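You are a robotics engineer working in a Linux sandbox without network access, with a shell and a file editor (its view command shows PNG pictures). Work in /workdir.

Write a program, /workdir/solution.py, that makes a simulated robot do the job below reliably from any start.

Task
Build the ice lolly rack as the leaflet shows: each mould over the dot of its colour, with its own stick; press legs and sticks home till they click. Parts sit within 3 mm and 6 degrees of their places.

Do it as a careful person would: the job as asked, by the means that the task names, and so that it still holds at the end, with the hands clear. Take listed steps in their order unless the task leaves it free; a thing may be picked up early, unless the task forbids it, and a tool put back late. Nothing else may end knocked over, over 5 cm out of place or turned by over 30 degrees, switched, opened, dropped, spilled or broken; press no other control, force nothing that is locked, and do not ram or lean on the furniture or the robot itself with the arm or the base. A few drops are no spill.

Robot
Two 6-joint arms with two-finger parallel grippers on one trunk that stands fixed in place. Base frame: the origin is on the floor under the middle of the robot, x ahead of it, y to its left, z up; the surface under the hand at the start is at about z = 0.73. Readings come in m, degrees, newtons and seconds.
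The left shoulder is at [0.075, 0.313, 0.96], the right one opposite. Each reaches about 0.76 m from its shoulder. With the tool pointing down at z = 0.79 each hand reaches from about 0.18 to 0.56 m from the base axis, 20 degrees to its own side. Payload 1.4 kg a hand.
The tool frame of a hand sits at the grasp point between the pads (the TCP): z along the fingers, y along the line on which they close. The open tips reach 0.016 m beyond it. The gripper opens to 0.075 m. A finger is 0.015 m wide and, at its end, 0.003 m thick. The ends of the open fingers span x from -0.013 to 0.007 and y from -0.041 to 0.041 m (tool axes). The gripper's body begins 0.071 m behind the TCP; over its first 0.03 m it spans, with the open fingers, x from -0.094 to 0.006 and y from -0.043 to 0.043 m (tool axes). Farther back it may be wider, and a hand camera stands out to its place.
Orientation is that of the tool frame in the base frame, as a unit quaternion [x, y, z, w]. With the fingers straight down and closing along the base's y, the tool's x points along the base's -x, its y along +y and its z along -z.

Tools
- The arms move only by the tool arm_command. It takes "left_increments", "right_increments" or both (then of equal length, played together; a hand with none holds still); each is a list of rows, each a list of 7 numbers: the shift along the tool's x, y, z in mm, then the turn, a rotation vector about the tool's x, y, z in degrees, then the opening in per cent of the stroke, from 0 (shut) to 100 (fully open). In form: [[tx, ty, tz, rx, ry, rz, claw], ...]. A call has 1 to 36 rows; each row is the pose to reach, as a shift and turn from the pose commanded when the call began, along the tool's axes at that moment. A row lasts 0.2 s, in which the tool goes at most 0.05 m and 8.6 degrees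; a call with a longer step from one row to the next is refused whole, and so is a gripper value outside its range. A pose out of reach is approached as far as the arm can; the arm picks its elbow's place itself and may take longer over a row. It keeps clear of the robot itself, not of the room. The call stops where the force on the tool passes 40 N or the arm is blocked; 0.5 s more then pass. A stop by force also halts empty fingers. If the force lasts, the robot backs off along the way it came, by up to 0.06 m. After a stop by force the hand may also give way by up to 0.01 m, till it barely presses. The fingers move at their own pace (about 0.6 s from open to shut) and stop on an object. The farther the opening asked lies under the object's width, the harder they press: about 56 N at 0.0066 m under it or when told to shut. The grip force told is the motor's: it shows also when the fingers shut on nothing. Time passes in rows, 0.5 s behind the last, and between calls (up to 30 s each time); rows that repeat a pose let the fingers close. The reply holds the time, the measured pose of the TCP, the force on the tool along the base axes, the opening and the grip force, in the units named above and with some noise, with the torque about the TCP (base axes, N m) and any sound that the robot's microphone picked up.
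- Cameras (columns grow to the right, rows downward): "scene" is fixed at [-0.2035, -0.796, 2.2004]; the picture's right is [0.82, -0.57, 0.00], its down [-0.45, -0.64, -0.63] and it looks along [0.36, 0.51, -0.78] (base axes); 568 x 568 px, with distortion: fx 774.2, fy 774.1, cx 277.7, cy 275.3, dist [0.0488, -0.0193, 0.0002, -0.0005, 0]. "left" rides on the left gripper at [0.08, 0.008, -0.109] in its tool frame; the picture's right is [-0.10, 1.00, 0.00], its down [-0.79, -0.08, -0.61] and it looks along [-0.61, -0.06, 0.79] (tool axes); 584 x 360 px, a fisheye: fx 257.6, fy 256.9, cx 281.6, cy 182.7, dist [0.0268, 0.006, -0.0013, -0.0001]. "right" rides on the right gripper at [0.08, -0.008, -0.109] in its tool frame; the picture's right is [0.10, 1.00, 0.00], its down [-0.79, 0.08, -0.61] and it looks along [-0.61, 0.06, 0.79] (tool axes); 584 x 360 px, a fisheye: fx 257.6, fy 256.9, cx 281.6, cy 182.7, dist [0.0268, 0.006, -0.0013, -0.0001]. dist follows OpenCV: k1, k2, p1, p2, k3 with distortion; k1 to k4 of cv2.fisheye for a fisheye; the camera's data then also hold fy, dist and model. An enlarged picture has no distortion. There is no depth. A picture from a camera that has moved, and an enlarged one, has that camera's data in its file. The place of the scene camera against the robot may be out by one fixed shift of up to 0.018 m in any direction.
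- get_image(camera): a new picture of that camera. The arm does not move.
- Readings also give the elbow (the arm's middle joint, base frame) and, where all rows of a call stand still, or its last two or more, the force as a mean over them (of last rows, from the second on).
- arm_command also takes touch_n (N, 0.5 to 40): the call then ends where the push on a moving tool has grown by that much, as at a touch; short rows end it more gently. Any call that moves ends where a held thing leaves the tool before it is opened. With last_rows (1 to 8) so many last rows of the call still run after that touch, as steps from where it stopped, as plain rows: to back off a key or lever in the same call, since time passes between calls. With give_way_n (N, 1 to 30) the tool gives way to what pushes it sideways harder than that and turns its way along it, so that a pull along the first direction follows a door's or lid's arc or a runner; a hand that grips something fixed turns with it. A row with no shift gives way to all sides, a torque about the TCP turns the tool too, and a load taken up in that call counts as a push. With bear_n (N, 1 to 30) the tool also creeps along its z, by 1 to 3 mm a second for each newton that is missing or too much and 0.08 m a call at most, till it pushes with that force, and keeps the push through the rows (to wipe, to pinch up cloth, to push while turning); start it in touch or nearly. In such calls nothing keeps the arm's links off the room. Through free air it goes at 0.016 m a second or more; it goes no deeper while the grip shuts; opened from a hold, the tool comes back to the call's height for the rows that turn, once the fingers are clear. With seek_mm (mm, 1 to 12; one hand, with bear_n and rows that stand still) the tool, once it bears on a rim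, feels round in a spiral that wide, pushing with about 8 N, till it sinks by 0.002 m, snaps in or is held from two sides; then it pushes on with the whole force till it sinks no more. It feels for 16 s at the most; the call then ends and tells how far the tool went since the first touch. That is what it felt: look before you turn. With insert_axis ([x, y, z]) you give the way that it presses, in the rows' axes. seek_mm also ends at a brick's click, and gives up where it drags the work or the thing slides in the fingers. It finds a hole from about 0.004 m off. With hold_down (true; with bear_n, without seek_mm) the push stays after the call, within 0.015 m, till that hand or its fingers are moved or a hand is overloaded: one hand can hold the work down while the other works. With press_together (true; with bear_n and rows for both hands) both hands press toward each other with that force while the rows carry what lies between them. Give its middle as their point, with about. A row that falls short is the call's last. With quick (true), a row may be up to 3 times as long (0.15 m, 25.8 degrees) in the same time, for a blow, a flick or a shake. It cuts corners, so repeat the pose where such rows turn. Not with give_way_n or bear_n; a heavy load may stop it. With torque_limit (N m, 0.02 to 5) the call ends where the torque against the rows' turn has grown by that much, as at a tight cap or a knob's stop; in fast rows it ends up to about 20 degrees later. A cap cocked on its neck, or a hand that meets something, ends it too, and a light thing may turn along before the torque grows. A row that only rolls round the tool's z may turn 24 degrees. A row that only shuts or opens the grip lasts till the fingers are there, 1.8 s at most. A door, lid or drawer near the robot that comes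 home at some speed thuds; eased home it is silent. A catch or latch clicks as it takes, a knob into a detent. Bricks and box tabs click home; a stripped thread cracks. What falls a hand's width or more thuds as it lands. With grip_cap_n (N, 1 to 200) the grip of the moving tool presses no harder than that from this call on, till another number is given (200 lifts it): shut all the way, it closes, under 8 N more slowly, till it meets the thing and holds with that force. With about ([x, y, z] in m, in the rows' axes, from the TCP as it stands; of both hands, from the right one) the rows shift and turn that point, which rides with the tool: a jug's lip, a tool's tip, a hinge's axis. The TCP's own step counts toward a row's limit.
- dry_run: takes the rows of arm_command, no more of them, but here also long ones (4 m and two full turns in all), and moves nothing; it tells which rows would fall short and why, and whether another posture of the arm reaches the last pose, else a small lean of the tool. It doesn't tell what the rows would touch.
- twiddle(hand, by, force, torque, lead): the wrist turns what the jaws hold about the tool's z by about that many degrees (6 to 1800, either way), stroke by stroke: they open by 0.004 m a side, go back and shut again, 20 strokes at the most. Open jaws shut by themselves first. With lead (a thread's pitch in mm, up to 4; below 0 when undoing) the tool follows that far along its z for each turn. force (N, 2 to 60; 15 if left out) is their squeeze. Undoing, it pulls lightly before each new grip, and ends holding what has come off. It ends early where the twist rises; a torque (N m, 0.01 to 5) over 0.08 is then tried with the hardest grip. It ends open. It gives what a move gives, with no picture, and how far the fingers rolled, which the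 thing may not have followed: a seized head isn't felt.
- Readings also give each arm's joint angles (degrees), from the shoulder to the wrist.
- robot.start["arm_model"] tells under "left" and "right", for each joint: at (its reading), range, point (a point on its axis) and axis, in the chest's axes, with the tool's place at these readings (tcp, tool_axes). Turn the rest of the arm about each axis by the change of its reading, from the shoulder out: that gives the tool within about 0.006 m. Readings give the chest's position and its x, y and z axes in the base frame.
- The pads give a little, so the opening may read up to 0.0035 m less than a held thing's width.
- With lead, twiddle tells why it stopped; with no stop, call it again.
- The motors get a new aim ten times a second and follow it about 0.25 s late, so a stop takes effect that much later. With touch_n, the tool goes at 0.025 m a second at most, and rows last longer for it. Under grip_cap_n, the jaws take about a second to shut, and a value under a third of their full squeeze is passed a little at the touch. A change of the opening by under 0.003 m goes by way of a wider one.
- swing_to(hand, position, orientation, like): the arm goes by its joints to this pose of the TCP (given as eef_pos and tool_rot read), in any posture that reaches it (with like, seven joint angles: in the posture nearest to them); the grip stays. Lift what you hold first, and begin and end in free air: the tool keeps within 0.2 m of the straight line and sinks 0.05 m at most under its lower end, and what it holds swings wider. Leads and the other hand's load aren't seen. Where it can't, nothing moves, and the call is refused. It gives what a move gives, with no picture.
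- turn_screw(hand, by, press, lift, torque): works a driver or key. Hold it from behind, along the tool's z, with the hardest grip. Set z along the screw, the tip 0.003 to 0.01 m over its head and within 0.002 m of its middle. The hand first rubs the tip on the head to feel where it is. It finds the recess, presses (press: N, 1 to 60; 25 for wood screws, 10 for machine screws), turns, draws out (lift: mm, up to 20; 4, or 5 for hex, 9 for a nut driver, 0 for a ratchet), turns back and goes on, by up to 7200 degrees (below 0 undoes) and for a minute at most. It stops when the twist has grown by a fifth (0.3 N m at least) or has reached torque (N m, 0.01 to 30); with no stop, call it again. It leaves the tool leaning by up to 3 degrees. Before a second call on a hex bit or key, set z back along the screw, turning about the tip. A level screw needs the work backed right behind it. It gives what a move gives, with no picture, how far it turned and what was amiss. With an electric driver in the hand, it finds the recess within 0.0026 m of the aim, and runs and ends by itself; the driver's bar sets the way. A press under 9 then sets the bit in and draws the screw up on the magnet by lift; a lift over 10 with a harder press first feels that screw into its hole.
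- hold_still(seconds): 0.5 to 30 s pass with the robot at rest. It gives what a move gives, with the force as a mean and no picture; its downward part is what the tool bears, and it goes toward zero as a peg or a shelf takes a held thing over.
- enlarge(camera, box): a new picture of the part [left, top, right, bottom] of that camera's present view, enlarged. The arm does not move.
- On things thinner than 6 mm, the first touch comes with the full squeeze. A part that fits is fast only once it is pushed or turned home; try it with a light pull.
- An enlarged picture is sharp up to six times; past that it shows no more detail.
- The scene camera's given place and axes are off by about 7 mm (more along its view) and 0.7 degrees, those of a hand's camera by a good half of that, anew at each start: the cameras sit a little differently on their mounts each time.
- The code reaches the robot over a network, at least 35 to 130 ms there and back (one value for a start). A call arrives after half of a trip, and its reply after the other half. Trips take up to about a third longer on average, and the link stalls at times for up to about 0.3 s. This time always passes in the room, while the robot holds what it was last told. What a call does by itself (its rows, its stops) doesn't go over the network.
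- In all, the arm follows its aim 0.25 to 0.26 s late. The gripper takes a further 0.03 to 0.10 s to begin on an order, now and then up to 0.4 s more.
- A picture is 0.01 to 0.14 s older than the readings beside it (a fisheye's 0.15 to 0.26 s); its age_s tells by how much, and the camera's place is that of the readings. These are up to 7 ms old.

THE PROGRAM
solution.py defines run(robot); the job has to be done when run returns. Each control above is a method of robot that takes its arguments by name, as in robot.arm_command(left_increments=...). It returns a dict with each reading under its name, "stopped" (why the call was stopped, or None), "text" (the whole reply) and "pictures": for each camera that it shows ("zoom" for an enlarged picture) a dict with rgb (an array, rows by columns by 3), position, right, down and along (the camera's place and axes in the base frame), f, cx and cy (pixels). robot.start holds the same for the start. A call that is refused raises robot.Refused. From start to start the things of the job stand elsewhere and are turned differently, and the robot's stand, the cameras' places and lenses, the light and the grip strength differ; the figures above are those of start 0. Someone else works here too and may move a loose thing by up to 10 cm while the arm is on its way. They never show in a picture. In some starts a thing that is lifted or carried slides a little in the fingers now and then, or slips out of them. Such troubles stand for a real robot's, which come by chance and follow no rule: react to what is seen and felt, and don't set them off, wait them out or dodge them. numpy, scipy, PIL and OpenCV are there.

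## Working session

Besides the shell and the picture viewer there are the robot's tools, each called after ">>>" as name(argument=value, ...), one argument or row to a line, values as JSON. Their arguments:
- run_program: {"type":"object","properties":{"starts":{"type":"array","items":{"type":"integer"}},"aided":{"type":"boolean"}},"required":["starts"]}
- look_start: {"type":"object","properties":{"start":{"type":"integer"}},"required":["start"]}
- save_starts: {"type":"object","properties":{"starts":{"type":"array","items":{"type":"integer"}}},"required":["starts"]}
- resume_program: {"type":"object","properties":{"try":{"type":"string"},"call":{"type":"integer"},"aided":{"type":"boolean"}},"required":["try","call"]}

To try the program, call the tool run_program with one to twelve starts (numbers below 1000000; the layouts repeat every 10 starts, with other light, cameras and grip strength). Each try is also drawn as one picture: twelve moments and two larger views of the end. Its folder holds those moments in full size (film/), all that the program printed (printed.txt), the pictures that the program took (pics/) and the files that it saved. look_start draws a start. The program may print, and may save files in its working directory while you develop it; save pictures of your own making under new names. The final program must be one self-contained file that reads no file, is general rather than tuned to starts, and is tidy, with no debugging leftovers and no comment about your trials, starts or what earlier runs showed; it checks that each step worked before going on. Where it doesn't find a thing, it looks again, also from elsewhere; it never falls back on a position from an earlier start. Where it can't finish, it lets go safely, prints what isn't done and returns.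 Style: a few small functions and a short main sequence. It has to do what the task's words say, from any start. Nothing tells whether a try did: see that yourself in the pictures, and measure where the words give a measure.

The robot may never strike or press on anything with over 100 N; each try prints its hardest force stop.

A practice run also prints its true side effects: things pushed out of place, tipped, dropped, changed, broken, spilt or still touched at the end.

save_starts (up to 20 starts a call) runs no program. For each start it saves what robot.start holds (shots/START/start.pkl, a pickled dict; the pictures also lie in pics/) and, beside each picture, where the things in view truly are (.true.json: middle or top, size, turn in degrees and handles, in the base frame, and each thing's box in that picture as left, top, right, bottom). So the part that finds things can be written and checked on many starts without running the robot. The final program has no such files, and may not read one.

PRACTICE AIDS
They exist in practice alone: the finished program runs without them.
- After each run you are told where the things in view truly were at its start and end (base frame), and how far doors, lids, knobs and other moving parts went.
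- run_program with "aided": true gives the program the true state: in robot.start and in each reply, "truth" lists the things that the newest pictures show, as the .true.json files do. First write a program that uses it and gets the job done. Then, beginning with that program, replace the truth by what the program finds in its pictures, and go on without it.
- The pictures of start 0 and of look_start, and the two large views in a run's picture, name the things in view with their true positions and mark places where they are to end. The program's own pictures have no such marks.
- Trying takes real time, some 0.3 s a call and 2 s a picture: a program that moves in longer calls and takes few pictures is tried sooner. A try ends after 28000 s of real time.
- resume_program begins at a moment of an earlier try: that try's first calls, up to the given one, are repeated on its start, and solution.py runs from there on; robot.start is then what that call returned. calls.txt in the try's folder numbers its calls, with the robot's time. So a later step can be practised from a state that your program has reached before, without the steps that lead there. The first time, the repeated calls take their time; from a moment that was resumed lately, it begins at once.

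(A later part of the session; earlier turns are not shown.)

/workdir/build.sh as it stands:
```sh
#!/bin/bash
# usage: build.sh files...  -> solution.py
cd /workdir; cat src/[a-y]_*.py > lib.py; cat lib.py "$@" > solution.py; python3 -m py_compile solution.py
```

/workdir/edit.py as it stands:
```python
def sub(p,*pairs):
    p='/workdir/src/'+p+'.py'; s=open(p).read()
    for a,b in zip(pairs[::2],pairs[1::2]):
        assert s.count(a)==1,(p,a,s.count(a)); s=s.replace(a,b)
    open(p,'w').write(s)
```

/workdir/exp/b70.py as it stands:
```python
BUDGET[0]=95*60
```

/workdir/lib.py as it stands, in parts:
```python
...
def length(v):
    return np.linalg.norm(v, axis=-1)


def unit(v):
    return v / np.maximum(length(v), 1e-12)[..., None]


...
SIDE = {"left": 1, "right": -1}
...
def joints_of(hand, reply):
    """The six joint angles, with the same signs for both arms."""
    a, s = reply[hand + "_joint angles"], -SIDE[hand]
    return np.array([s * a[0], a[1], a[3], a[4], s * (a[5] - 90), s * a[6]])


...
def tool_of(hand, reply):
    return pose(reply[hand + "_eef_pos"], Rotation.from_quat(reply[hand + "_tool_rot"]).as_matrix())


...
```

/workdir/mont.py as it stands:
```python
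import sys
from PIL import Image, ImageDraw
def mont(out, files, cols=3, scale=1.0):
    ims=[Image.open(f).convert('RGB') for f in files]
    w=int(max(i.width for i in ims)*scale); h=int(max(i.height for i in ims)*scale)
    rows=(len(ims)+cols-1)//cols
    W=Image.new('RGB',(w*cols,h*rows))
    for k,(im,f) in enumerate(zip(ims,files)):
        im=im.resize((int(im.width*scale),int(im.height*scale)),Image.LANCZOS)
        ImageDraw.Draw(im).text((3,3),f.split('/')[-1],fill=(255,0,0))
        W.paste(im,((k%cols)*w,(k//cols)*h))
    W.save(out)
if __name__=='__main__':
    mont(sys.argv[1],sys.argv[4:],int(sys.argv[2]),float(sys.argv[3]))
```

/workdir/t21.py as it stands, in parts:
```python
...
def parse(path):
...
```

```bash
cd /workdir; PYTHONPATH=. python3 - <<'E'
from edit import sub
sub('i_plan','(cost < 3) & (spare > -20)','(cost < 5) & (spare > -20)')
E
./build.sh; (OMP_NUM_THREADS=1 python3 fake.py 9 1 2 4 5 > /tmp/f1.txt 2>&1 &  OMP_NUM_THREADS=1 python3 fake.py 8 3 0 6 7 > /tmp/f2.txt 2>&1; wait); for f in /tmp/f1.txt /tmp/f2.txt; do grep -v "own\|press on" $f | awk '/=====/{n=$5" "$6" "$7; next} /try/{ if ($6>3.2) print n, $0; next} {print n, $0}' | cut -c1-170; done
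```

```text
 LAYOUT 9
green stick 0 #569 t868 c79 try right 3.799 [  1.     0.    -1.38 -52.68 289.9    2.09  -7.16]
green stick 0 #569 t868 c79 try right 6.083 [  1.     0.     2.    15.   234.19   0.     0.  ]
purple stick 0 #689 t1061 c95 try right 3.389 [  1.     0.    -1.71 -18.26 274.21  -2.68   0.11]
purple stick 0 END 9 [] calls 760 pics 132 t 1165 cpu 98
purple stick 0 LAYOUT 1
blue mould 0 neither hand can get at the blue mould.
blue mould 0 #335 t510 c42 TROUBLE neither hand can get at the blue mould
blue mould 1 #380 t577 c51 try left 6.162 [  1.     1.     7.62 -17.72 310.17 -10.45   5.55]
red stick 0 #434 t655 c63 try right 4.718 [  1.     1.     0.63 -40.22 311.34  -7.82  -9.58]
orange stick 0 neither hand can get at the orange stick.
orange stick 0 #494 t751 c67 TROUBLE neither hand can get at the orange stick
yellow stick 0 #501 t763 c74 try right 3.662 [  1.     1.     0.74 -30.19 331.64  11.92   2.04]
purple stick 0 #669 t1043 c97 try right 3.75 [  0.     0.    -1.11 -24.7  383.36   9.43  -5.62]
orange stick 1 #730 t1142 c103 try right 7.183 [  1.     0.     7.62  -1.12 224.48  10.07  11.92]
orange stick 1 END 1 [] calls 804 pics 138 t 1259 cpu 109
orange stick 1 LAYOUT 2
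orange stick 0 #460 t692 c56 try right 3.219 [  1.     0.    -2.1  -19.26 262.94  -5.34   0.15]
yellow stick 0 neither hand can get at the yellow stick.
yellow stick 0 #519 t781 c59 TROUBLE neither hand can get at the yellow stick
green stick 0 #526 t792 c62 try right 4.97 [  1.     1.     1.53 -49.57 101.75  25.6    1.52]
purple stick 0 #646 t987 c78 try right 3.716 [  1.     1.     5.44   2.61 326.87   8.31   3.47]
yellow stick 1 #707 t1089 c83 try right 4.984 [  1.     0.    -9.18   4.52  50.07 -15.5   -3.42]
yellow stick 1 the right arm finds no free way.
yellow stick 1 #751 t1158 c102 TROUBLE the right arm finds no free way
yellow stick 1 END 2 [] calls 771 pics 137 t 1182 cpu 103
yellow stick 1 LAYOUT 4
orange stick 0 #462 t695 c61 try right 3.58 [  1.     1.    -0.23 -47.17 306.08  -4.43   8.28]
green stick 0 #578 t869 c74 try right 3.221 [  0.     0.     2.01 -40.84 291.68   8.49   5.04]
blue stick 0 #637 t965 c81 try right 3.757 [  1.     1.     0.24 -21.24 303.16   1.99  -2.1 ]
purple stick 0 #698 t1063 c89 try right 3.384 [  1.     0.     1.84 -32.52  21.65  -2.14   4.42]
purple stick 0 END 4 [] calls 772 pics 135 t 1178 cpu 94
purple stick 0 LAYOUT 5
yellow stick 0 #503 t766 c68 try right 3.58 [  1.     0.     4.81  -0.34 230.84   4.33   2.96]
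green stick 0 #559 t847 c73 try right 3.289 [  1.     1.    16.01 -43.01 107.53   4.27  -0.62]
purple stick 0 #663 t1008 c87 try left 4.701 [  1.     0.     6.73   0.35 233.38 -12.1   -8.17]
purple stick 0 END 5 [] calls 741 pics 129 t 1135 cpu 91
 LAYOUT 8
orange mould 0 #218 t329 c28 try left 5.423 [  0.     0.    -5.43 -53.29  16.55  23.17 -12.25]
purple mould 0 #383 t589 c49 try left 4.985 [  0.     1.   -13.92  14.09 152.7    0.36   2.36]
red stick 0 #439 t674 c60 try right 4.235 [  1.     1.     0.77 -44.92 122.07  -2.21 -17.64]
orange stick 0 #501 t766 c68 try right 3.273 [  1.     0.    -4.89 -27.95 254.18  -5.47   3.11]
green stick 0 #614 t934 c87 try right 3.278 [  1.     0.     3.63 -20.22  26.32  -1.42   2.71]
blue stick 0 #671 t1023 c95 try right 4.619 [  1.     0.     0.65 -44.32 299.16 -25.43  -0.46]
purple stick 0 END 8 [] calls 781 pics 137 t 1199 cpu 103
purple stick 0 LAYOUT 3
orange mould 0 #217 t319 c30 try left 4.985 [  1.     0.     6.83 -26.2  228.36 -11.41   2.14]
orange mould 0 #217 t319 c31 try left 5.184 [  1.     0.     7.18  -1.1  253.63 -10.36  -7.07]
green stick 0 #582 t864 c83 try right 3.294 [  1.     1.    10.17 -40.22 108.84   3.45   0.72]
purple stick 0 END 3 [] calls 759 pics 133 t 1140 cpu 100
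purple stick 0 LAYOUT 0
orange stick 0 neither hand can get at the orange stick.
orange stick 0 #446 t669 c60 TROUBLE neither hand can get at the orange stick
orange stick 1 #649 t982 c95 try right 6.878 [  1.     0.     2.78  24.01 242.1  -18.28  -9.38]
orange stick 1 END 0 [] calls 721 pics 131 t 1086 cpu 99
orange stick 1 LAYOUT 6
blue mould 0 #325 t467 c39 try left 4.398 [  1.     1.     5.28 -42.06 296.05   6.9  -12.39]
green stick 0 #603 t909 c87 try right 3.26 [  1.     0.   -11.76 -43.79 261.69  -4.7   -6.46]
blue stick 0 #662 t994 c96 try right 3.218 [  1.     1.    -3.1  -21.33 309.27  -3.21  -0.4 ]
purple stick 0 END 6 [] calls 776 pics 136 t 1170 cpu 103
purple stick 0 LAYOUT 7
green stick 0 #575 t857 c78 try right 3.206 [  1.     1.    -3.4  -20.18 307.     2.17  -3.74]
purple stick 0 #678 t1021 c88 try right 3.927 [  1.     1.     6.7    2.12 326.7   11.33   5.58]
purple stick 0 END 7 [] calls 751 pics 133 t 1138 cpu 91
```

```bash
cd /workdir; for r in runs/025_*; do echo $r; grep -h "TROUBLE" $r/log.txt | cut -c1-110; done 2>/dev/null | grep -v "plate is not to be seen"; cat lg.sh ev.sh
```

```text
runs/025_start80
#771 t1339 r2890 c142 TROUBLE neither hand can get at the orange stick 
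#1074 t1884 r3918 c199 TROUBLE neither hand can get at the orange stick 
runs/025_start81
#575 t1005 r2099 c106 TROUBLE neither hand can get at the blue mould 
#672 t1159 r2378 c118 TROUBLE the fingers have missed the blue mould 
#883 t1524 r3056 c152 TROUBLE neither hand can get at the orange stick 
#907 t1569 r3127 c160 TROUBLE the fingers have missed the yellow stick 
#1013 t1758 r3427 c173 TROUBLE the blue stick has left the hand 
#1029 t1782 r3466 c177 TROUBLE neither hand can get at the purple stick 
#1035 t1794 r3495 c190 TROUBLE no finger reaches the spot to press on 
#1307 t2303 r4376 c237 TROUBLE the fingers have missed the orange stick 
runs/025_start82
#836 t1431 r2965 c169 TROUBLE the fingers have missed the yellow stick 
#963 t1659 r3346 c196 TROUBLE the left arm finds no free way 
runs/025_start83
#177 t290 r698 c53 TROUBLE the pan is caught on something 
#553 t942 r2084 c120 TROUBLE neither hand can get at the orange mould 
#756 t1313 r2743 c157 TROUBLE the fingers have missed the orange mould 
#775 t1346 r2793 c162 TROUBLE the fingers have missed the orange mould 
#804 t1416 r2906 c183 TROUBLE neither hand can get at the orange mould 
#832 t1489 r3035 c217 TROUBLE neither hand can get at the orange mould 
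#848 t1519 r3084 c221 TROUBLE the orange mould has left the hand 
runs/025_start84
#627 t1050 r2443 c138 TROUBLE the blue mould is caught on something 
runs/025_start85
#1036 t1700 r3604 c165 TROUBLE the right arm falls short 
runs/025_start86
runs/025_start87
#255 t402 r992 c58 TROUBLE the fingers have missed the leg 
runs/025_start88
#458 t742 r1704 c101 TROUBLE neither hand can get at the orange mould 
#693 t1168 r2516 c158 TROUBLE neither hand can get at the orange mould 
#718 t1209 r2583 c163 TROUBLE the fingers have missed the orange mould 
#757 t1275 r2672 c170 TROUBLE the fingers have missed the orange mould 
#791 t1346 r2780 c187 TROUBLE neither hand can get at the orange mould 
#811 t1382 r2830 c192 TROUBLE the fingers have missed the orange mould 
#841 t1451 r2940 c212 TROUBLE neither hand can get at the orange mould 
#1259 t2170 r4161 c279 TROUBLE the blue stick has left the hand 
runs/025_start89
#343 t560 r1385 c83 TROUBLE the fingers have missed the plate 
#!/bin/bash
# lg.sh run from to : compact log
awk -v a=$2 -v b=$3 '{n=substr($1,2)+0; if(n>=a&&n<=b){$2="";$3="";$4=""; print}}' runs/$1/log.txt | sed -E 's/np.float64//g; s/([0-9]\.[0-9]{2})[0-9]+/\1/g; s/ +/ /g' | awk '{k=$0; sub(/\[[0-9][0-9][0-9]\]$/,"",k); if(k!=p) print; p=k}' | cut -c1-${4:-130}
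#!/bin/bash
# ev.sh run : one-line event list
grep -E "=====|TROUBLE|HEARD|STOPPED" runs/$1/log.txt | awk '{$2="";$3="";$4=""; printf "%s|", $0}' | sed -E "s/ +/ /g; s/heard: //g; s/HEARD //g; s/===== //g; s/[]['#]//g; s/TROUBLE the /!/g; s/ mould/M/g; s/ stick/S/g; s/ 0\|/|/g; s/does not sit in its place/nosit/g; s/is caught on something/caught/g; s/snap/+/g; s/pop/-/g; s/, //g" | cut -c1-${2:-2500}; echo
```

```bash
cd /workdir; ./lg.sh 025_start88 690 900 150 | head -60; echo; ./lg.sh 025_start87 238 275 150 | head -20
```

```text
#693 TROUBLE neither hand can get at the orange mould
#693 ===== orange mould 2
#700 inspect 0 [ 0. 0. 0. 0. -0. -0.] [113]
#700 inspect wider 0.02 0.76 [114]
#700 try left 6.91 [ 1. 1. 10.82 3.29 325.34 0.14 18.99]
#706 pre-grasp 0.70 [-0.06 0.04 0.4 -0.07 -0.22 -0.45] [115]
#714 held up 0.00 4.49 0.00 0
#715 gripped [ 0.89 -0.21 0.53 -0.03 0.15 0.02] 0.06 0.04
#718 TROUBLE the fingers have missed the orange mould
#728 find rack 0.93 [116]
#728 board [-0.35 -0.25 0. 0. 0. -0.19]
#728 ===== orange mould 3
#737 inspect 0.69 [-2.23 0.56 -0.95 -0.31 -0.05 -0.1 ] [117]
#737 inspect wider 0.02 0.73 [118]
#737 try left 6.72 [ 1. 1. 8.83 -45.46 316.25 -14.56 1.17]
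#737 try left 6.81 [ 1. 1. 9.03 3.3 325.01 0.03 20.51]
#744 pre-grasp 0.67 [ 1.48 -0.43 0.77 -0.18 -0.09 -0.41] [119]
#753 held up 0.00 9.35 0.00 0
#754 gripped [-5. 2.35 0.56 -0.17 -0.15 0.3 ] 0.06 0.04
#757 TROUBLE the fingers have missed the orange mould
#766 find rack 0.86 [120]
#766 board [0.98 0.84 0. 0. 0. 0.08]
#766 ===== orange mould 4
#775 inspect 0.70 [ 1.92 -0.09 0.3 0.04 -0.23 -0.8 ] [121]
#775 inspect wider 0.02 0.70 [122]
#775 drag {((0.03), (0.0), (0.0)): (5.19), ((0.02), (0.02), (0.0)): (20.35), ((2.14e-18), (0.03), (0.0)): (21.36), ((-0.03), (4.28e-18), (0.0)): (16.8
#791 TROUBLE neither hand can get at the orange mould
#791 ===== orange mould 5
#798 inspect 0 [ 0. 0. 0. -0. -0. 0.] [123]
#798 inspect wider 0.02 0.71 [124]
#798 try left 7.03 [ 1. 1. 9.33 -41.93 315.85 -10.34 4.04]
#798 try left 7.56 [ 1. 1. 10.29 2.83 326.11 0.77 22.55]
#802 pre-grasp 0.73 [-1.39 0.71 0.18 -0.57 -0.12 -0.06] [125]
#808 held up 0.00 9.89 0.00 2
#809 gripped [-4.46 2. 27.29 -0.44 -0.33 -0.35] 0.07 0.04
#811 TROUBLE the fingers have missed the orange mould
#821 find rack 0.93 [126]
#821 board [-1.08 -0.94 0. 0. 0. -0.16]
#821 ===== orange mould 6
#829 inspect 0.77 [-1.3 -0.43 -0.19 -0. -0.25 -0.37] [127]
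#829 try left 6.11 [ 1. 1. 6.63 -45.28 315.68 -11.04 -2.71]
#829 drag {((0.03), (0.0), (0.0)): (13.91), ((0.02), (0.02), (0.0)): (15.75), ((2.14e-18), (0.03), (0.0)): (23.90), ((-0.02), (0.02), (0.0)): (20.70),
#841 TROUBLE neither hand can get at the orange mould
#843 ===== orange mould 7
#850 inspect 0 [ 0. 0. 0. 0. -0. -0.] [128]
#850 inspect wider 0.02 0.65 [129]
#860 inspect wider 0.13 0.68 [130]
#860 try left 5.94 [ 1. 1. 6.32 -48.48 315.89 -11.27 -0.35]
#860 try left 8.11 [ 1. 1. 12.26 1.4 324.81 4.54 16.24]
#864 pre-grasp 0.70 [-0.37 -0.34 0.5 -0.01 -0.18 -0.14] [131]
#871 held up 0.00 9.72 0.00 0
#876 gripped [-0.59 0.79 -0.04 -0.01 -0.18 -0.12] 0.04 0.04
#880 own left 52.69 pass ((3.03), (0.02), array([ 4.41, -0. , 21.03, -173.14, -0. , 49.2 ]), array([-145.41, -152.75, 131.83, 59.76, -72.94, 30.54]))
#885 watch 0.73 10.57 [-3.12 0.95 3.03 4.3 0.52 -6.78] 0.04 [132]
#888 watch 0.62 1.48 [ -4.23 0.52 2.7 -0.37 1.78 -11.48] 0.04 [133]
#891 watch 0.68 1.14 [ -3.57 -0.29 1.42 -4.74 2.05 -13.79] 0.04 [134]
#894 watch 0.82 0.59 [ -2.85 -1.26 0.73 -7.8 0.92 -16.77] 0.04 [135]
#894 own left 58.71 pass ((3.03), (0.02), array([ 4.41, -0. , 21.03, -173.14, -0. , 49.2 ]), array([-127.67, -124.46, 122.98, 59.15, -60.01, 51.02]))
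#899 watch 0.94 2.21 [0.76 0.6 0.63 0.47 0.5 0.28] 0.04 [136]

#240 inspect 0.91 [ 0.87 -0.88 -0.98 -0.66 -0.39 -0.43] [023]
#240 try right 0.63 [ 1. 0. 0.81 46.49 140.43 3.53 4.88]
#246 pre-grasp 0.86 [ 0.97 0.35 0.73 -0.17 -0.2 0.04] [024]
#252 held up 0.00 1.03 0.00 0
#253 gripped [ 2.03 0.11 0.27 -0.03 0.34 0.01] 0.07 0.05
#255 TROUBLE the fingers have missed the leg
#267 find rack 0.91 [025]
#267 board [-0.99 -0.37 0. 0. 0. -0.08]
#267 ===== leg 1
#273 inspect 0.92 [ 0.45 0.09 -0.11 0.13 0.25 -0.09] [026]
#273 try left 0.57 [ 1. 1. -1.77 29.31 210.85 1.55 4.63]
```

```bash
cd /workdir; grep -h "held up" runs/025_*/log.txt | awk '{print $1,$7,$8,$9,$10}' | column -c 160; cat t43.py; OMP_NUM_THREADS=1 python3 t43.py 025_start87 246 254
```

```text
from dev import *
from t21 import parse
run,a,b=sys.argv[1],int(sys.argv[2]),int(sys.argv[3])
R={d['n']:d for d in parse(f'runs/{run}/replies.txt')}; prev=None
for n in range(a-3,b+1):
    if n not in R: break
    d=R[n]
    if n>=a:
      hs=[h for h in SIDE if h+'_increments' in d['args']]
      if hs and prev:
        hand=hs[0]; k,row=d['args'][hand+'_increments']; aim=tool_of(hand,prev)@nudge(row[:6]); T=tool_of(hand,d)
        print(n,hand[0],k,'move',np.array(row).round(0),'lag %.1f'%length(step_of(inv(T)@aim)[:3]),(inverse(hand,aim)[0]-inverse(hand,T)[0]).round(1),'q',joints_of(hand,d).round(0),'F',np.array(d[hand+'_force']),'at',np.array(d[hand+'_eef_pos']).round(3),d.get('heard',''))
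      else: print(n,d['name'])
    if 'left_eef_pos' in d: prev=d
246 enlarge
247 r 5 move [17. -3. 24. -0. -0. -1. 94.] lag 2.5 [ 0.2 -0.2  0.4  0.1  0.4  0.1] q [ 59.  52.  68.  23. -18. -18.] F [-0.4  0.   1.6] at [0.32 0.22 0.84] 
248 r 6 move [ 3.  0. 35.  0.  0.  0. 94.] lag 2.3 [ 0.2 -0.5  0.7 -0.6  0.4  0.6] q [ 60.  59.  60.  24. -18. -17.] F [-1.  -2.9 -0.2] at [0.33 0.24 0.81] 
249 r 2 move [-1.  2. -1.  0. -0.  0. 94.] lag 3.2 [-0.  -0.5  0.3  0.   0.   0. ] q [ 60.  59.  60.  23. -18. -17.] F [ 0.5  0.3 -0.5] at [0.33 0.24 0.81] 
250 r 2 move [-2.  0. -3.  0. -0.  0. 94.] lag 3.1 [-0.1 -0.  -0.5  0.5 -0.2 -0.4] q [ 60.  59.  61.  23. -17. -16.] F [ 6.7  9.4 -2.1] at [0.32 0.24 0.81] 
251 r 2 move [-2. -1. -2. -0. -0. -0. 94.] lag 2.1 [ 0.   0.2 -0.7  0.4  0.1  0. ] q [ 60.  59.  61.  23. -18. -17.] F [ 0.5  1.  -1.2] at [0.32 0.24 0.81] 
252 r 2 move [-2. -1. -0.  0. -0. -0. 94.] lag 3.8 [-0.   0.1  0.5 -0.3  0.1 -0.1] q [ 60.  59.  60.  24. -18. -17.] F [-0.3 -0.7  0.7] at [0.33 0.24 0.82] 
253 r 2 move [ 3.  2.  3. -0.  0.  0. 94.] lag 1.8 [-0.   0.   0.3 -0.3 -0.1  0.3] q [ 60.  59.  61.  23. -18. -16.] F [ 0.6 -1.5 -0.1] at [0.32 0.24 0.82] 
254 r 3 move [ 0. -0. -0. -0. -0. -0. 94.] lag 0.1 [ 0.   0.  -0.1  0.1  0.2  0.1] q [ 60.  59.  61.  23. -18. -16.] F [-1.5 -0.1  0.1] at [0.32 0.24 0.82] bash: column: command not found
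```

```bash
cd /workdir; grep -H "held up" runs/025_*/log.txt | sed 's/runs.025_start//; s/.log.txt//' | awk '{printf "%s miss %.1f F %.1f lag %.1f left %s | ", $1,$7*1000,$8,$9*1000,$10; if(NR%3==0) print ""}'; echo; OMP_NUM_THREADS=1 python3 t43.py 025_start88 706 716 | cut -c1-170;  OMP_NUM_THREADS=1 python3 t43.py 025_start88 745 755 | cut -c1-170
```

```text
81:#238 miss 5.3 F 8.9 lag 3.7 left 0 | 81:#343 miss 3.7 F 2.5 lag 1.9 left 0 | 81:#668 miss 5.5 F 1.0 lag 4.5 left 0 | 
81:#976 miss 3.3 F 3.9 lag 15.5 left 0 | 82:#223 miss 3.3 F 1.2 lag 1.8 left 0 | 82:#983 miss 3.9 F 2.0 lag 7.4 left 0 | 
83:#162 miss 3.2 F 3.2 lag 7.5 left 0 | 83:#166 miss 9.1 F 4.2 lag 24.4 left 3 | 83:#679 miss 3.6 F 2.7 lag 4.8 left 0 | 
84:#286 miss 3.5 F 3.4 lag 3.6 left 0 | 84:#616 miss 9.4 F 9.4 lag 8.7 left 4 | 84:#956 miss 4.6 F 2.6 lag 1.4 left 0 | 
85:#600 miss 3.1 F 2.1 lag 4.9 left 0 | 87:#252 miss 4.0 F 1.0 lag 4.1 left 0 | 87:#299 miss 3.4 F 1.8 lag 3.2 left 0 | 
88:#714 miss 4.5 F 4.5 lag 3.3 left 0 | 88:#753 miss 4.5 F 9.4 lag 5.7 left 0 | 88:#808 miss 6.7 F 9.9 lag 9.7 left 2 | 
88:#871 miss 3.0 F 9.7 lag 1.7 left 0 | 88:#977 miss 3.7 F 3.2 lag 2.3 left 0 | 
706 enlarge
707 l 2 move [-2.  2. -1.  0. -1. -0. 92.] lag 3.4 [-0.1 -0.3 -0.2  0.6 -0.2 -0.2] q [ 5. 69. 56. -3. -8. 17.] F [ 0.8  0.2 -0.9] at [0.74 0.39 0.81] 
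708 l 5 move [10. -5. 24. -0.  0. -0. 92.] lag 5.0 [ 0.   0.7 -0.6  0.3 -0.1 -0.1] q [ 5. 76. 46. -0. -8. 17.] F [-4.4  0.3  1.4] at [0.75 0.39 0.79] 
709 l 2 move [ 4. -1.  2.  0.  0. -0. 92.] lag 1.0 [-0.  -0.3  0.5 -0.3 -0.  -0.1] q [ 5. 77. 45.  0. -8. 17.] F [-0.2 -0.3 -0.4] at [0.75 0.4  0.78] 
710 l 5 move [13. -6. 25. -0. -0. -0. 92.] lag 4.6 [ 0.1  0.4  0.  -0.3  0.   0.1] q [ 5. 88. 27.  7. -8. 17.] F [ 5.3  0.1 -0.5] at [0.77 0.4  0.76] 
711 l 2 move [ 4. -1.  2.  0.  0.  0. 92.] lag 4.8 [-0.   0.7 -2.5  1.8 -0.1  0.1] q [ 5. 88. 29.  5. -8. 17.] F [-0.4 -0.5  0.6] at [0.76 0.4  0.75] 
712 l 2 move [-4.  1. -1. -0.  0.  0. 92.] lag 2.4 [-0.  -1.   1.7 -1.   0.   0. ] q [ 5. 90. 25.  7. -8. 17.] F [ 3.8 -0.4  0. ] at [0.77 0.4  0.76] 
713 l 2 move [-2.  0. -1. -0. -0.  0. 92.] lag 4.9 [-0.  -0.4  0.1 -0.2 -0.1 -0. ] q [ 5. 89. 26.  7. -8. 17.] F [ 1.2 -1.  -1. ] at [0.76 0.4  0.75] 
714 l 2 move [-5.  1. -1. -0. -0. -0. 92.] lag 4.1 [-0.  -0.4  1.7 -1.1 -0.1 -0.1] q [ 5. 89. 26.  7. -8. 17.] F [ 4.3  0.5 -1.2] at [0.77 0.4  0.76] 
715 l 2 move [ 3. -2.  1.  0.  0. -0. 92.] lag 1.4 [-0.   1.3 -2.9  2.1  0.2 -0. ] q [ 5. 88. 27.  6. -8. 17.] F [11.1  1.3 -3.2] at [0.77 0.4  0.76] 
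716 l 3 move [ 0. -0.  0. -0. -0. -0. 92.] lag 1.6 [ 0.1 -0.  -0.1 -0.   0.   0.1] q [ 5. 88. 28.  6. -8. 17.] F [ 0.7  0.  -0.9] at [0.77 0.4  0.76] 
745 l 2 move [ 1.  2.  1.  0. -0. -0. 93.] lag 1.6 [ 0.1 -0.  -0.  -0.1  0.1 -0.1] q [ 4. 69. 56. -3. -9. 18.] F [-2.1  0.4  0.9] at [0.74 0.39 0.81] 
746 l 5 move [13. -4. 26. -0. -0. -0. 93.] lag 0.9 [ 0.1 -0.1  0.2 -0.2  0.1 -0. ] q [ 4. 77. 45. -1. -9. 18.] F [-2.9 -0.4  1.8] at [0.75 0.39 0.78] 
747 l 2 move [-0.  1. -0. -0. -0. -0. 93.] lag 0.7 [ 0.  -0.  -0.   0.3  0.1 -0. ] q [ 4. 77. 45. -1. -9. 18.] F [1.3 0.7 0.1] at [0.75 0.39 0.78] 
748 l 2 move [ 1. -0. -0.  0.  0.  0. 93.] lag 1.2 [-0.  -0.2  0.5 -0.5  0.2 -0. ] q [ 5. 77. 45. -0. -9. 18.] F [12.7  0.9 -2.4] at [0.75 0.39 0.78] 
749 l 5 move [12. -7. 26.  0. -0. -0. 93.] lag 5.2 [ 0.1  0.9 -0.9  0.1  0.   0.2] q [ 5. 87. 28.  6. -8. 18.] F [-8.8 -0.6  3.4] at [0.77 0.4  0.76] 
750 l 2 move [ 5. -0.  2. -0.  0.  0. 93.] lag 5.2 [-0.1 -0.1 -0.6  0.4 -0.1  0.2] q [ 5. 88. 28.  5. -8. 18.] F [-1.1 -0.8  0.7] at [0.76 0.4  0.75] 
751 l 2 move [-5.  1. -1. -0. -0.  0. 93.] lag 2.7 [-0.1 -0.6  0.4  0.3 -0.2 -0.5] q [ 5. 89. 27.  6. -8. 19.] F [ 0.7  0.1 -0.4] at [0.77 0.4  0.75] 
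752 l 2 move [-2.  0. -2. -0.  0. -0. 93.] lag 2.1 [-0.  -1.4  3.3 -2.  -0.1  0.1] q [ 5. 90. 24.  8. -8. 18.] F [3.5 0.9 0.3] at [0.77 0.4  0.76] 
753 l 2 move [ 2. -1. -1. -0. -0.  0. 93.] lag 5.0 [ 0.   1.1 -2.9  1.5  0.   0.1] q [ 5. 87. 30.  4. -9. 18.] F [-9.3  0.4  0.9] at [0.76 0.4  0.75] 
754 l 2 move [ 5. -2.  1.  0.  0. -0. 93.] lag 5.0 [-0.1  0.2  0.3 -0.   0.2  0.1] q [ 5. 87. 31.  4. -8. 18.] F [-13.9  -1.    4. ] at [0.76 0.4  0.75] 
755 l 3 move [-0.  0.  0.  0.  0.  0. 93.] lag 0.7 [-0.   0.2 -0.3  0.2 -0.2 -0. ] q [ 5. 87. 31.  4. -8. 18.] F [-3.3  0.2  0.6] at [0.76 0.4  0.75] 
```

```bash
cd /workdir; python3 mont.py v/m1.png 3 0.7 runs/025_start88/n11{3,4,5}.jpg runs/025_start88/n119.jpg runs/025_start88/n125.jpg runs/025_start88/n131.jpg
```

```text
(no output)
```

View /workdir/v/m1.png

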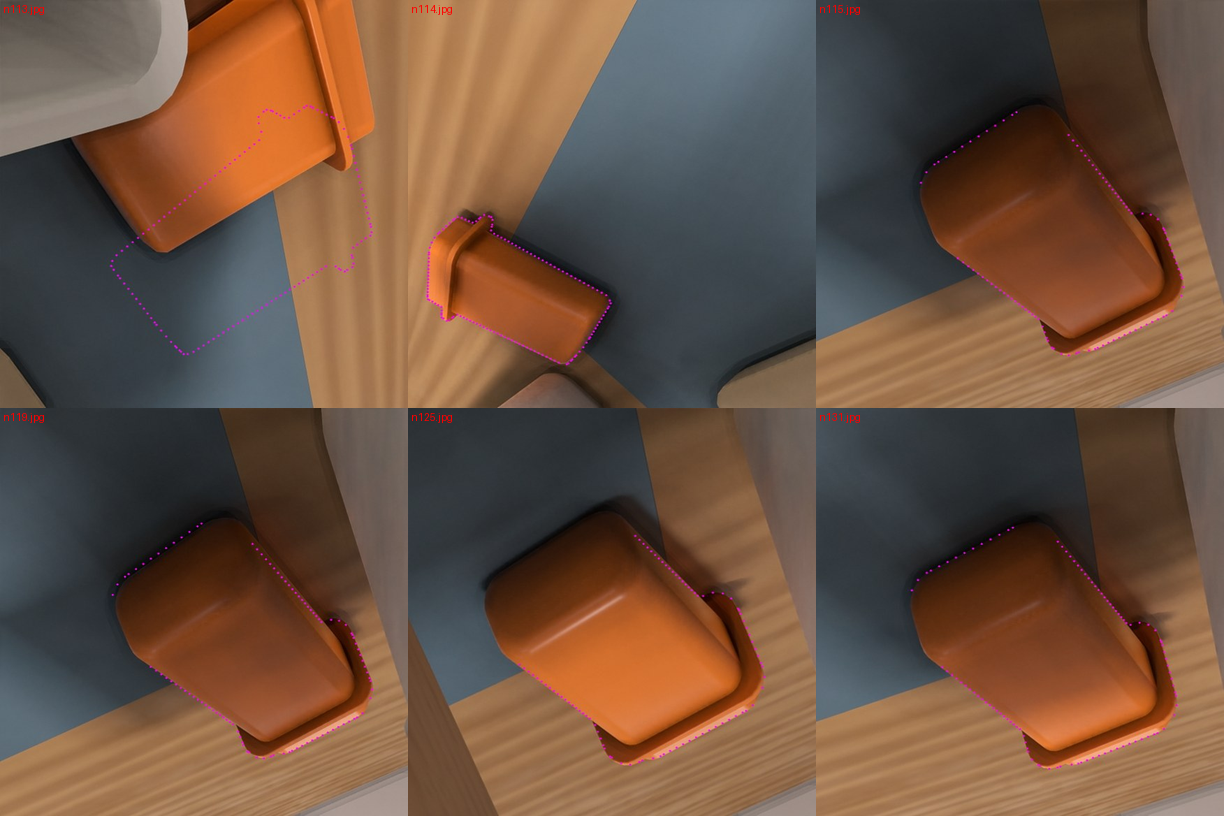

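```bash
cd /workdir; cat > t72.py <<'E'
from dev import *
from t21 import parse
rows=[]
for run in sorted(glob.glob('runs/025_*')):
    prev=None; last=None; k_=0
    for d in parse(run+'/replies.txt'):
        hs=[h for h in SIDE if h+'_increments' in d['args']]
        if hs and prev:
            h=hs[0]; k,row=d['args'][h+'_increments']; A=tool_of(h,prev); c=A[:3,:3]@np.array(row[:3]); m=(tool_of(h,d)[:3,3]-A[:3,3])*1e3
            if k==2 and .8<length(c)<8:
                k_+=1; rows.append((k_,0 if last is None else unit(c)@unit(last),length(c),m@unit(c),length(m-c),joints_of(h,d)[2],length(m-.7*c)))
            else: k_=0
            last=c
        if 'left_eef_pos' in d: prev=d
R=np.array(rows); print(len(R))
for name,sel in [('k%d'%k,R[:,0]==k) for k in (1,2,3,4,5)]+[('rev',(R[:,0]>1)&(R[:,1]<-.3)),('same',(R[:,0]>1)&(R[:,1]>.3))]+[('q3 %d'%a,(R[:,5]>=a)&(R[:,5]<a+30)) for a in (20,50,80,110,140)]+[('c %d'%a,(R[:,2]>=a)&(R[:,2]<a+1)) for a in range(7)]:
    r=R[sel]; print(name,len(r),'cmd %.1f'%r[:,2].mean(),'gain %.2f'%(r[:,3].sum()/r[:,2].sum()),'err %.1f'%r[:,4].mean(),'p90 %.1f'%np.percentile(r[:,4],90))
E
OMP_NUM_THREADS=1 python3 t72.py
```

```text
942
k1 465 cmd 3.2 gain 1.03 err 1.6 p90 2.9
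k2 222 cmd 2.1 gain 0.70 err 1.8 p90 3.3
k3 137 cmd 2.3 gain 0.69 err 1.7 p90 3.2
k4 84 cmd 2.1 gain 0.81 err 1.6 p90 3.2
k5 22 cmd 2.9 gain 0.55 err 2.2 p90 4.2
rev 159 cmd 2.3 gain 0.56 err 1.9 p90 3.5
same 265 cmd 2.2 gain 0.85 err 1.6 p90 3.1
q3 20 60 cmd 3.6 gain 1.02 err 2.7 p90 5.2
q3 50 466 cmd 2.7 gain 0.88 err 1.8 p90 3.3
q3 80 270 cmd 2.6 gain 0.89 err 1.5 p90 2.6
q3 110 127 cmd 2.5 gain 0.91 err 1.4 p90 2.6
q3 140 19 cmd 2.1 gain 0.94 err 1.2 p90 1.9
c 0 42 cmd 0.9 gain 0.68 err 1.1 p90 2.1
c 1 342 cmd 1.5 gain 0.77 err 1.6 p90 2.6
c 2 254 cmd 2.5 gain 0.87 err 1.8 p90 3.3
c 3 143 cmd 3.4 gain 0.89 err 1.9 p90 3.3
c 4 70 cmd 4.4 gain 1.02 err 1.8 p90 3.4
c 5 49 cmd 5.4 gain 0.95 err 2.0 p90 4.2
c 6 27 cmd 6.5 gain 1.02 err 1.6 p90 2.9
```

```bash
cd /workdir; PYTHONPATH=. python3 - <<'E'
from edit import sub
sub('f_arm','for tries_left in range(4, -1, -1):','for tries_left in range(7, -1, -1):',
'if miss < within or miss < 0.003 and not tries_left:','if miss < max(within, 0.0045 - 0.0009 * tries_left):',
'''                return miss < 0.004
''','''                return miss < 0.0045
''')
E
./lg.sh 025_start82 940 975 150 | head -30; ./lg.sh 025_start85 1020 1050 150 | head -30;  ./lg.sh 025_start81 1005 1045 150 | head -30
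```

```text
#943 onto 0.64 [ 1.03 0. -0.73 0. -0. -0.05] [-0.22 -1.17 2.32 -0.7 ] [163]
#943 sits green stick 0.66 [-1.33 -0.77 2.63 0.35 -0.34 -2.31] 2.74 [165]
#943 ===== blue stick 0
#951 inspect 0.06 [ 0.69 -1.07 -3.52 2.64 -1.52 -0.43] [167]
#951 inspect wider 0.02 0.23 [168]
#961 inspect wider 0.13 0.91 [169]
#961 try left 3.15 [ 0. 1. -1.21 -44.89 11.66 -6.46 0.99]
#963 TROUBLE the left arm finds no free way
#963 ===== purple stick 0
#971 inspect 0.89 [ 0.24 0.41 -1.81 0.11 -0.14 0.52] [170]
#971 try right 3.91 [ 1. 0. -4.8 4.58 32.77 9.73 1.93]
#975 pre-grasp 0.87 [ 0.04 -0.41 0.41 -0.03 0.03 0.3 ] [171]
#1021 gripped [-0.08 -0.07 -0.41 -0.08 -0.09 0.01] 0.04 0.04
#1023 own right 1.11 pass None
#1026 watch 0.41 2.57 [-9.72 -1.85 5.8 1.63 59.74 -1.8 ] 0.04 [166]
#1030 watch 0.77 0.92 [-0.53 2.89 -0.1 8.05 -0.82 -4.06] 0.04 [167]
#1033 watch 0.83 0.74 [-0.78 3.77 -0.6 8.98 -0.39 -4.2 ] 0.04 [168]
#1033 onto 0.72 [ 0.49 1.13 -0.83 0. -0. -0. ] [-2.51 -0.44 0.57 2.26 -1.43 -0.57] [169]
#1033 in hand [-0.76 4.18 -0.46 9.76 -0.34 -4.72]
#1036 STOPPED right None 0.04
#1036 TROUBLE the right arm falls short
#1038 ===== purple stick 1
#1038 own right 11.31 pass ((2.69), (0.00), array([ 3.35, -0. , 34.59, -154.37, -0. , 92.58]), array([-123.38, -162.48, 151.53, -43.5 , -48.95, 51.01]
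#1044 watch 0.92 1.74 [-0.15 -1.08 1.38 -0.29 -0.09 0.38] 0.04 [172]
#1048 watch 0.91 0.93 [-0.63 -1.3 0.47 -0.6 0.08 0.69] 0.04 [173]
#1010 gripped [ 0.96 -0.56 0.2 -0.01 0.13 0.05] 0.04 0.04
#1012 own right 1.63 pass None
#1013 STOPPED right stopped in row 16 (right hand): the held thing left the tool; the commanded pose is now the measured one 0.00
#1013 TROUBLE the blue stick has left the hand
#1013 ===== purple stick 0
#1019 inspect 0.26 [ 0.63 -3.17 -4.54 -11.38 0.96 1.57] [161]
#1019 inspect wider 0.02 0.26 [162]
#1029 inspect wider 0.13 0.65 [163]
#1029 TROUBLE neither hand can get at the purple stick
#1029 ===== orange stick 1
#1035 inspect 0.75 [-0.09 -1.42 -0.1 0.22 0.22 1.23] [164]
#1035 drag {((0.03), (0.0), (0.0)): (4.15), ((0.02), (0.02), (0.0)): (2.96), ((2.14e-18), (0.03), (0.0)): (6.55), ((-6.42e-18), (-0.03), (0.0)): (3.73
#1035 TROUBLE no finger reaches the spot to press on
#1035 ===== yellow stick 1
#1042 inspect 0.34 [-5.2 -1.04 6.06 -0.72 13.15 -6.31] [165]
#1042 inspect wider 0.02 0.92 [166]
#1042 try right 3.95 [ 1. 1. -4.85 -44.23 310.3 18.85 -2.41]
```

```bash
cd /workdir; cat > final.sh <<'E'
#!/bin/bash
# the sources without their logging calls -> final.py
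cd /workdir; cat src/[a-y]_*.py | grep -vE '^\s*(for view in views: )?(note|show|dump)\(' > final.py; python3 -m py_compile final.py && grep -nE '\b(note|show|dump)\(' final.py; wc -l final.py
E
chmod +x final.sh; ./final.sh; ./build.sh exp/devlog.py exp/b70.py; cp -r src old/src_026; OMP_NUM_THREADS=1 python3 fake.py 9 | tail -3; python3 -m pyflakes final.py 2>&1 | head; df -h /workdir | tail -1; du -sh runs
```

```text
2102 final.py
#696 t1075 c86 own right 53.42 pass (np.float64(2.666322350566435), np.float64(0.0205), array([  -0.  ,   -2.53,   24.39, -104.67,  104.67,   37.17]), array([-126.73,   13.98,  258.69,   10.29,  -40.06, -159.24]))
#715 t1103 c87 own left 0.362 pass None
END 9 [] calls 757 pics 132 t 1161 cpu 88
python3.13: No module named pyflakes
/dev/vda        252G  6.1G   76G   8% /
4.6G	runs
```

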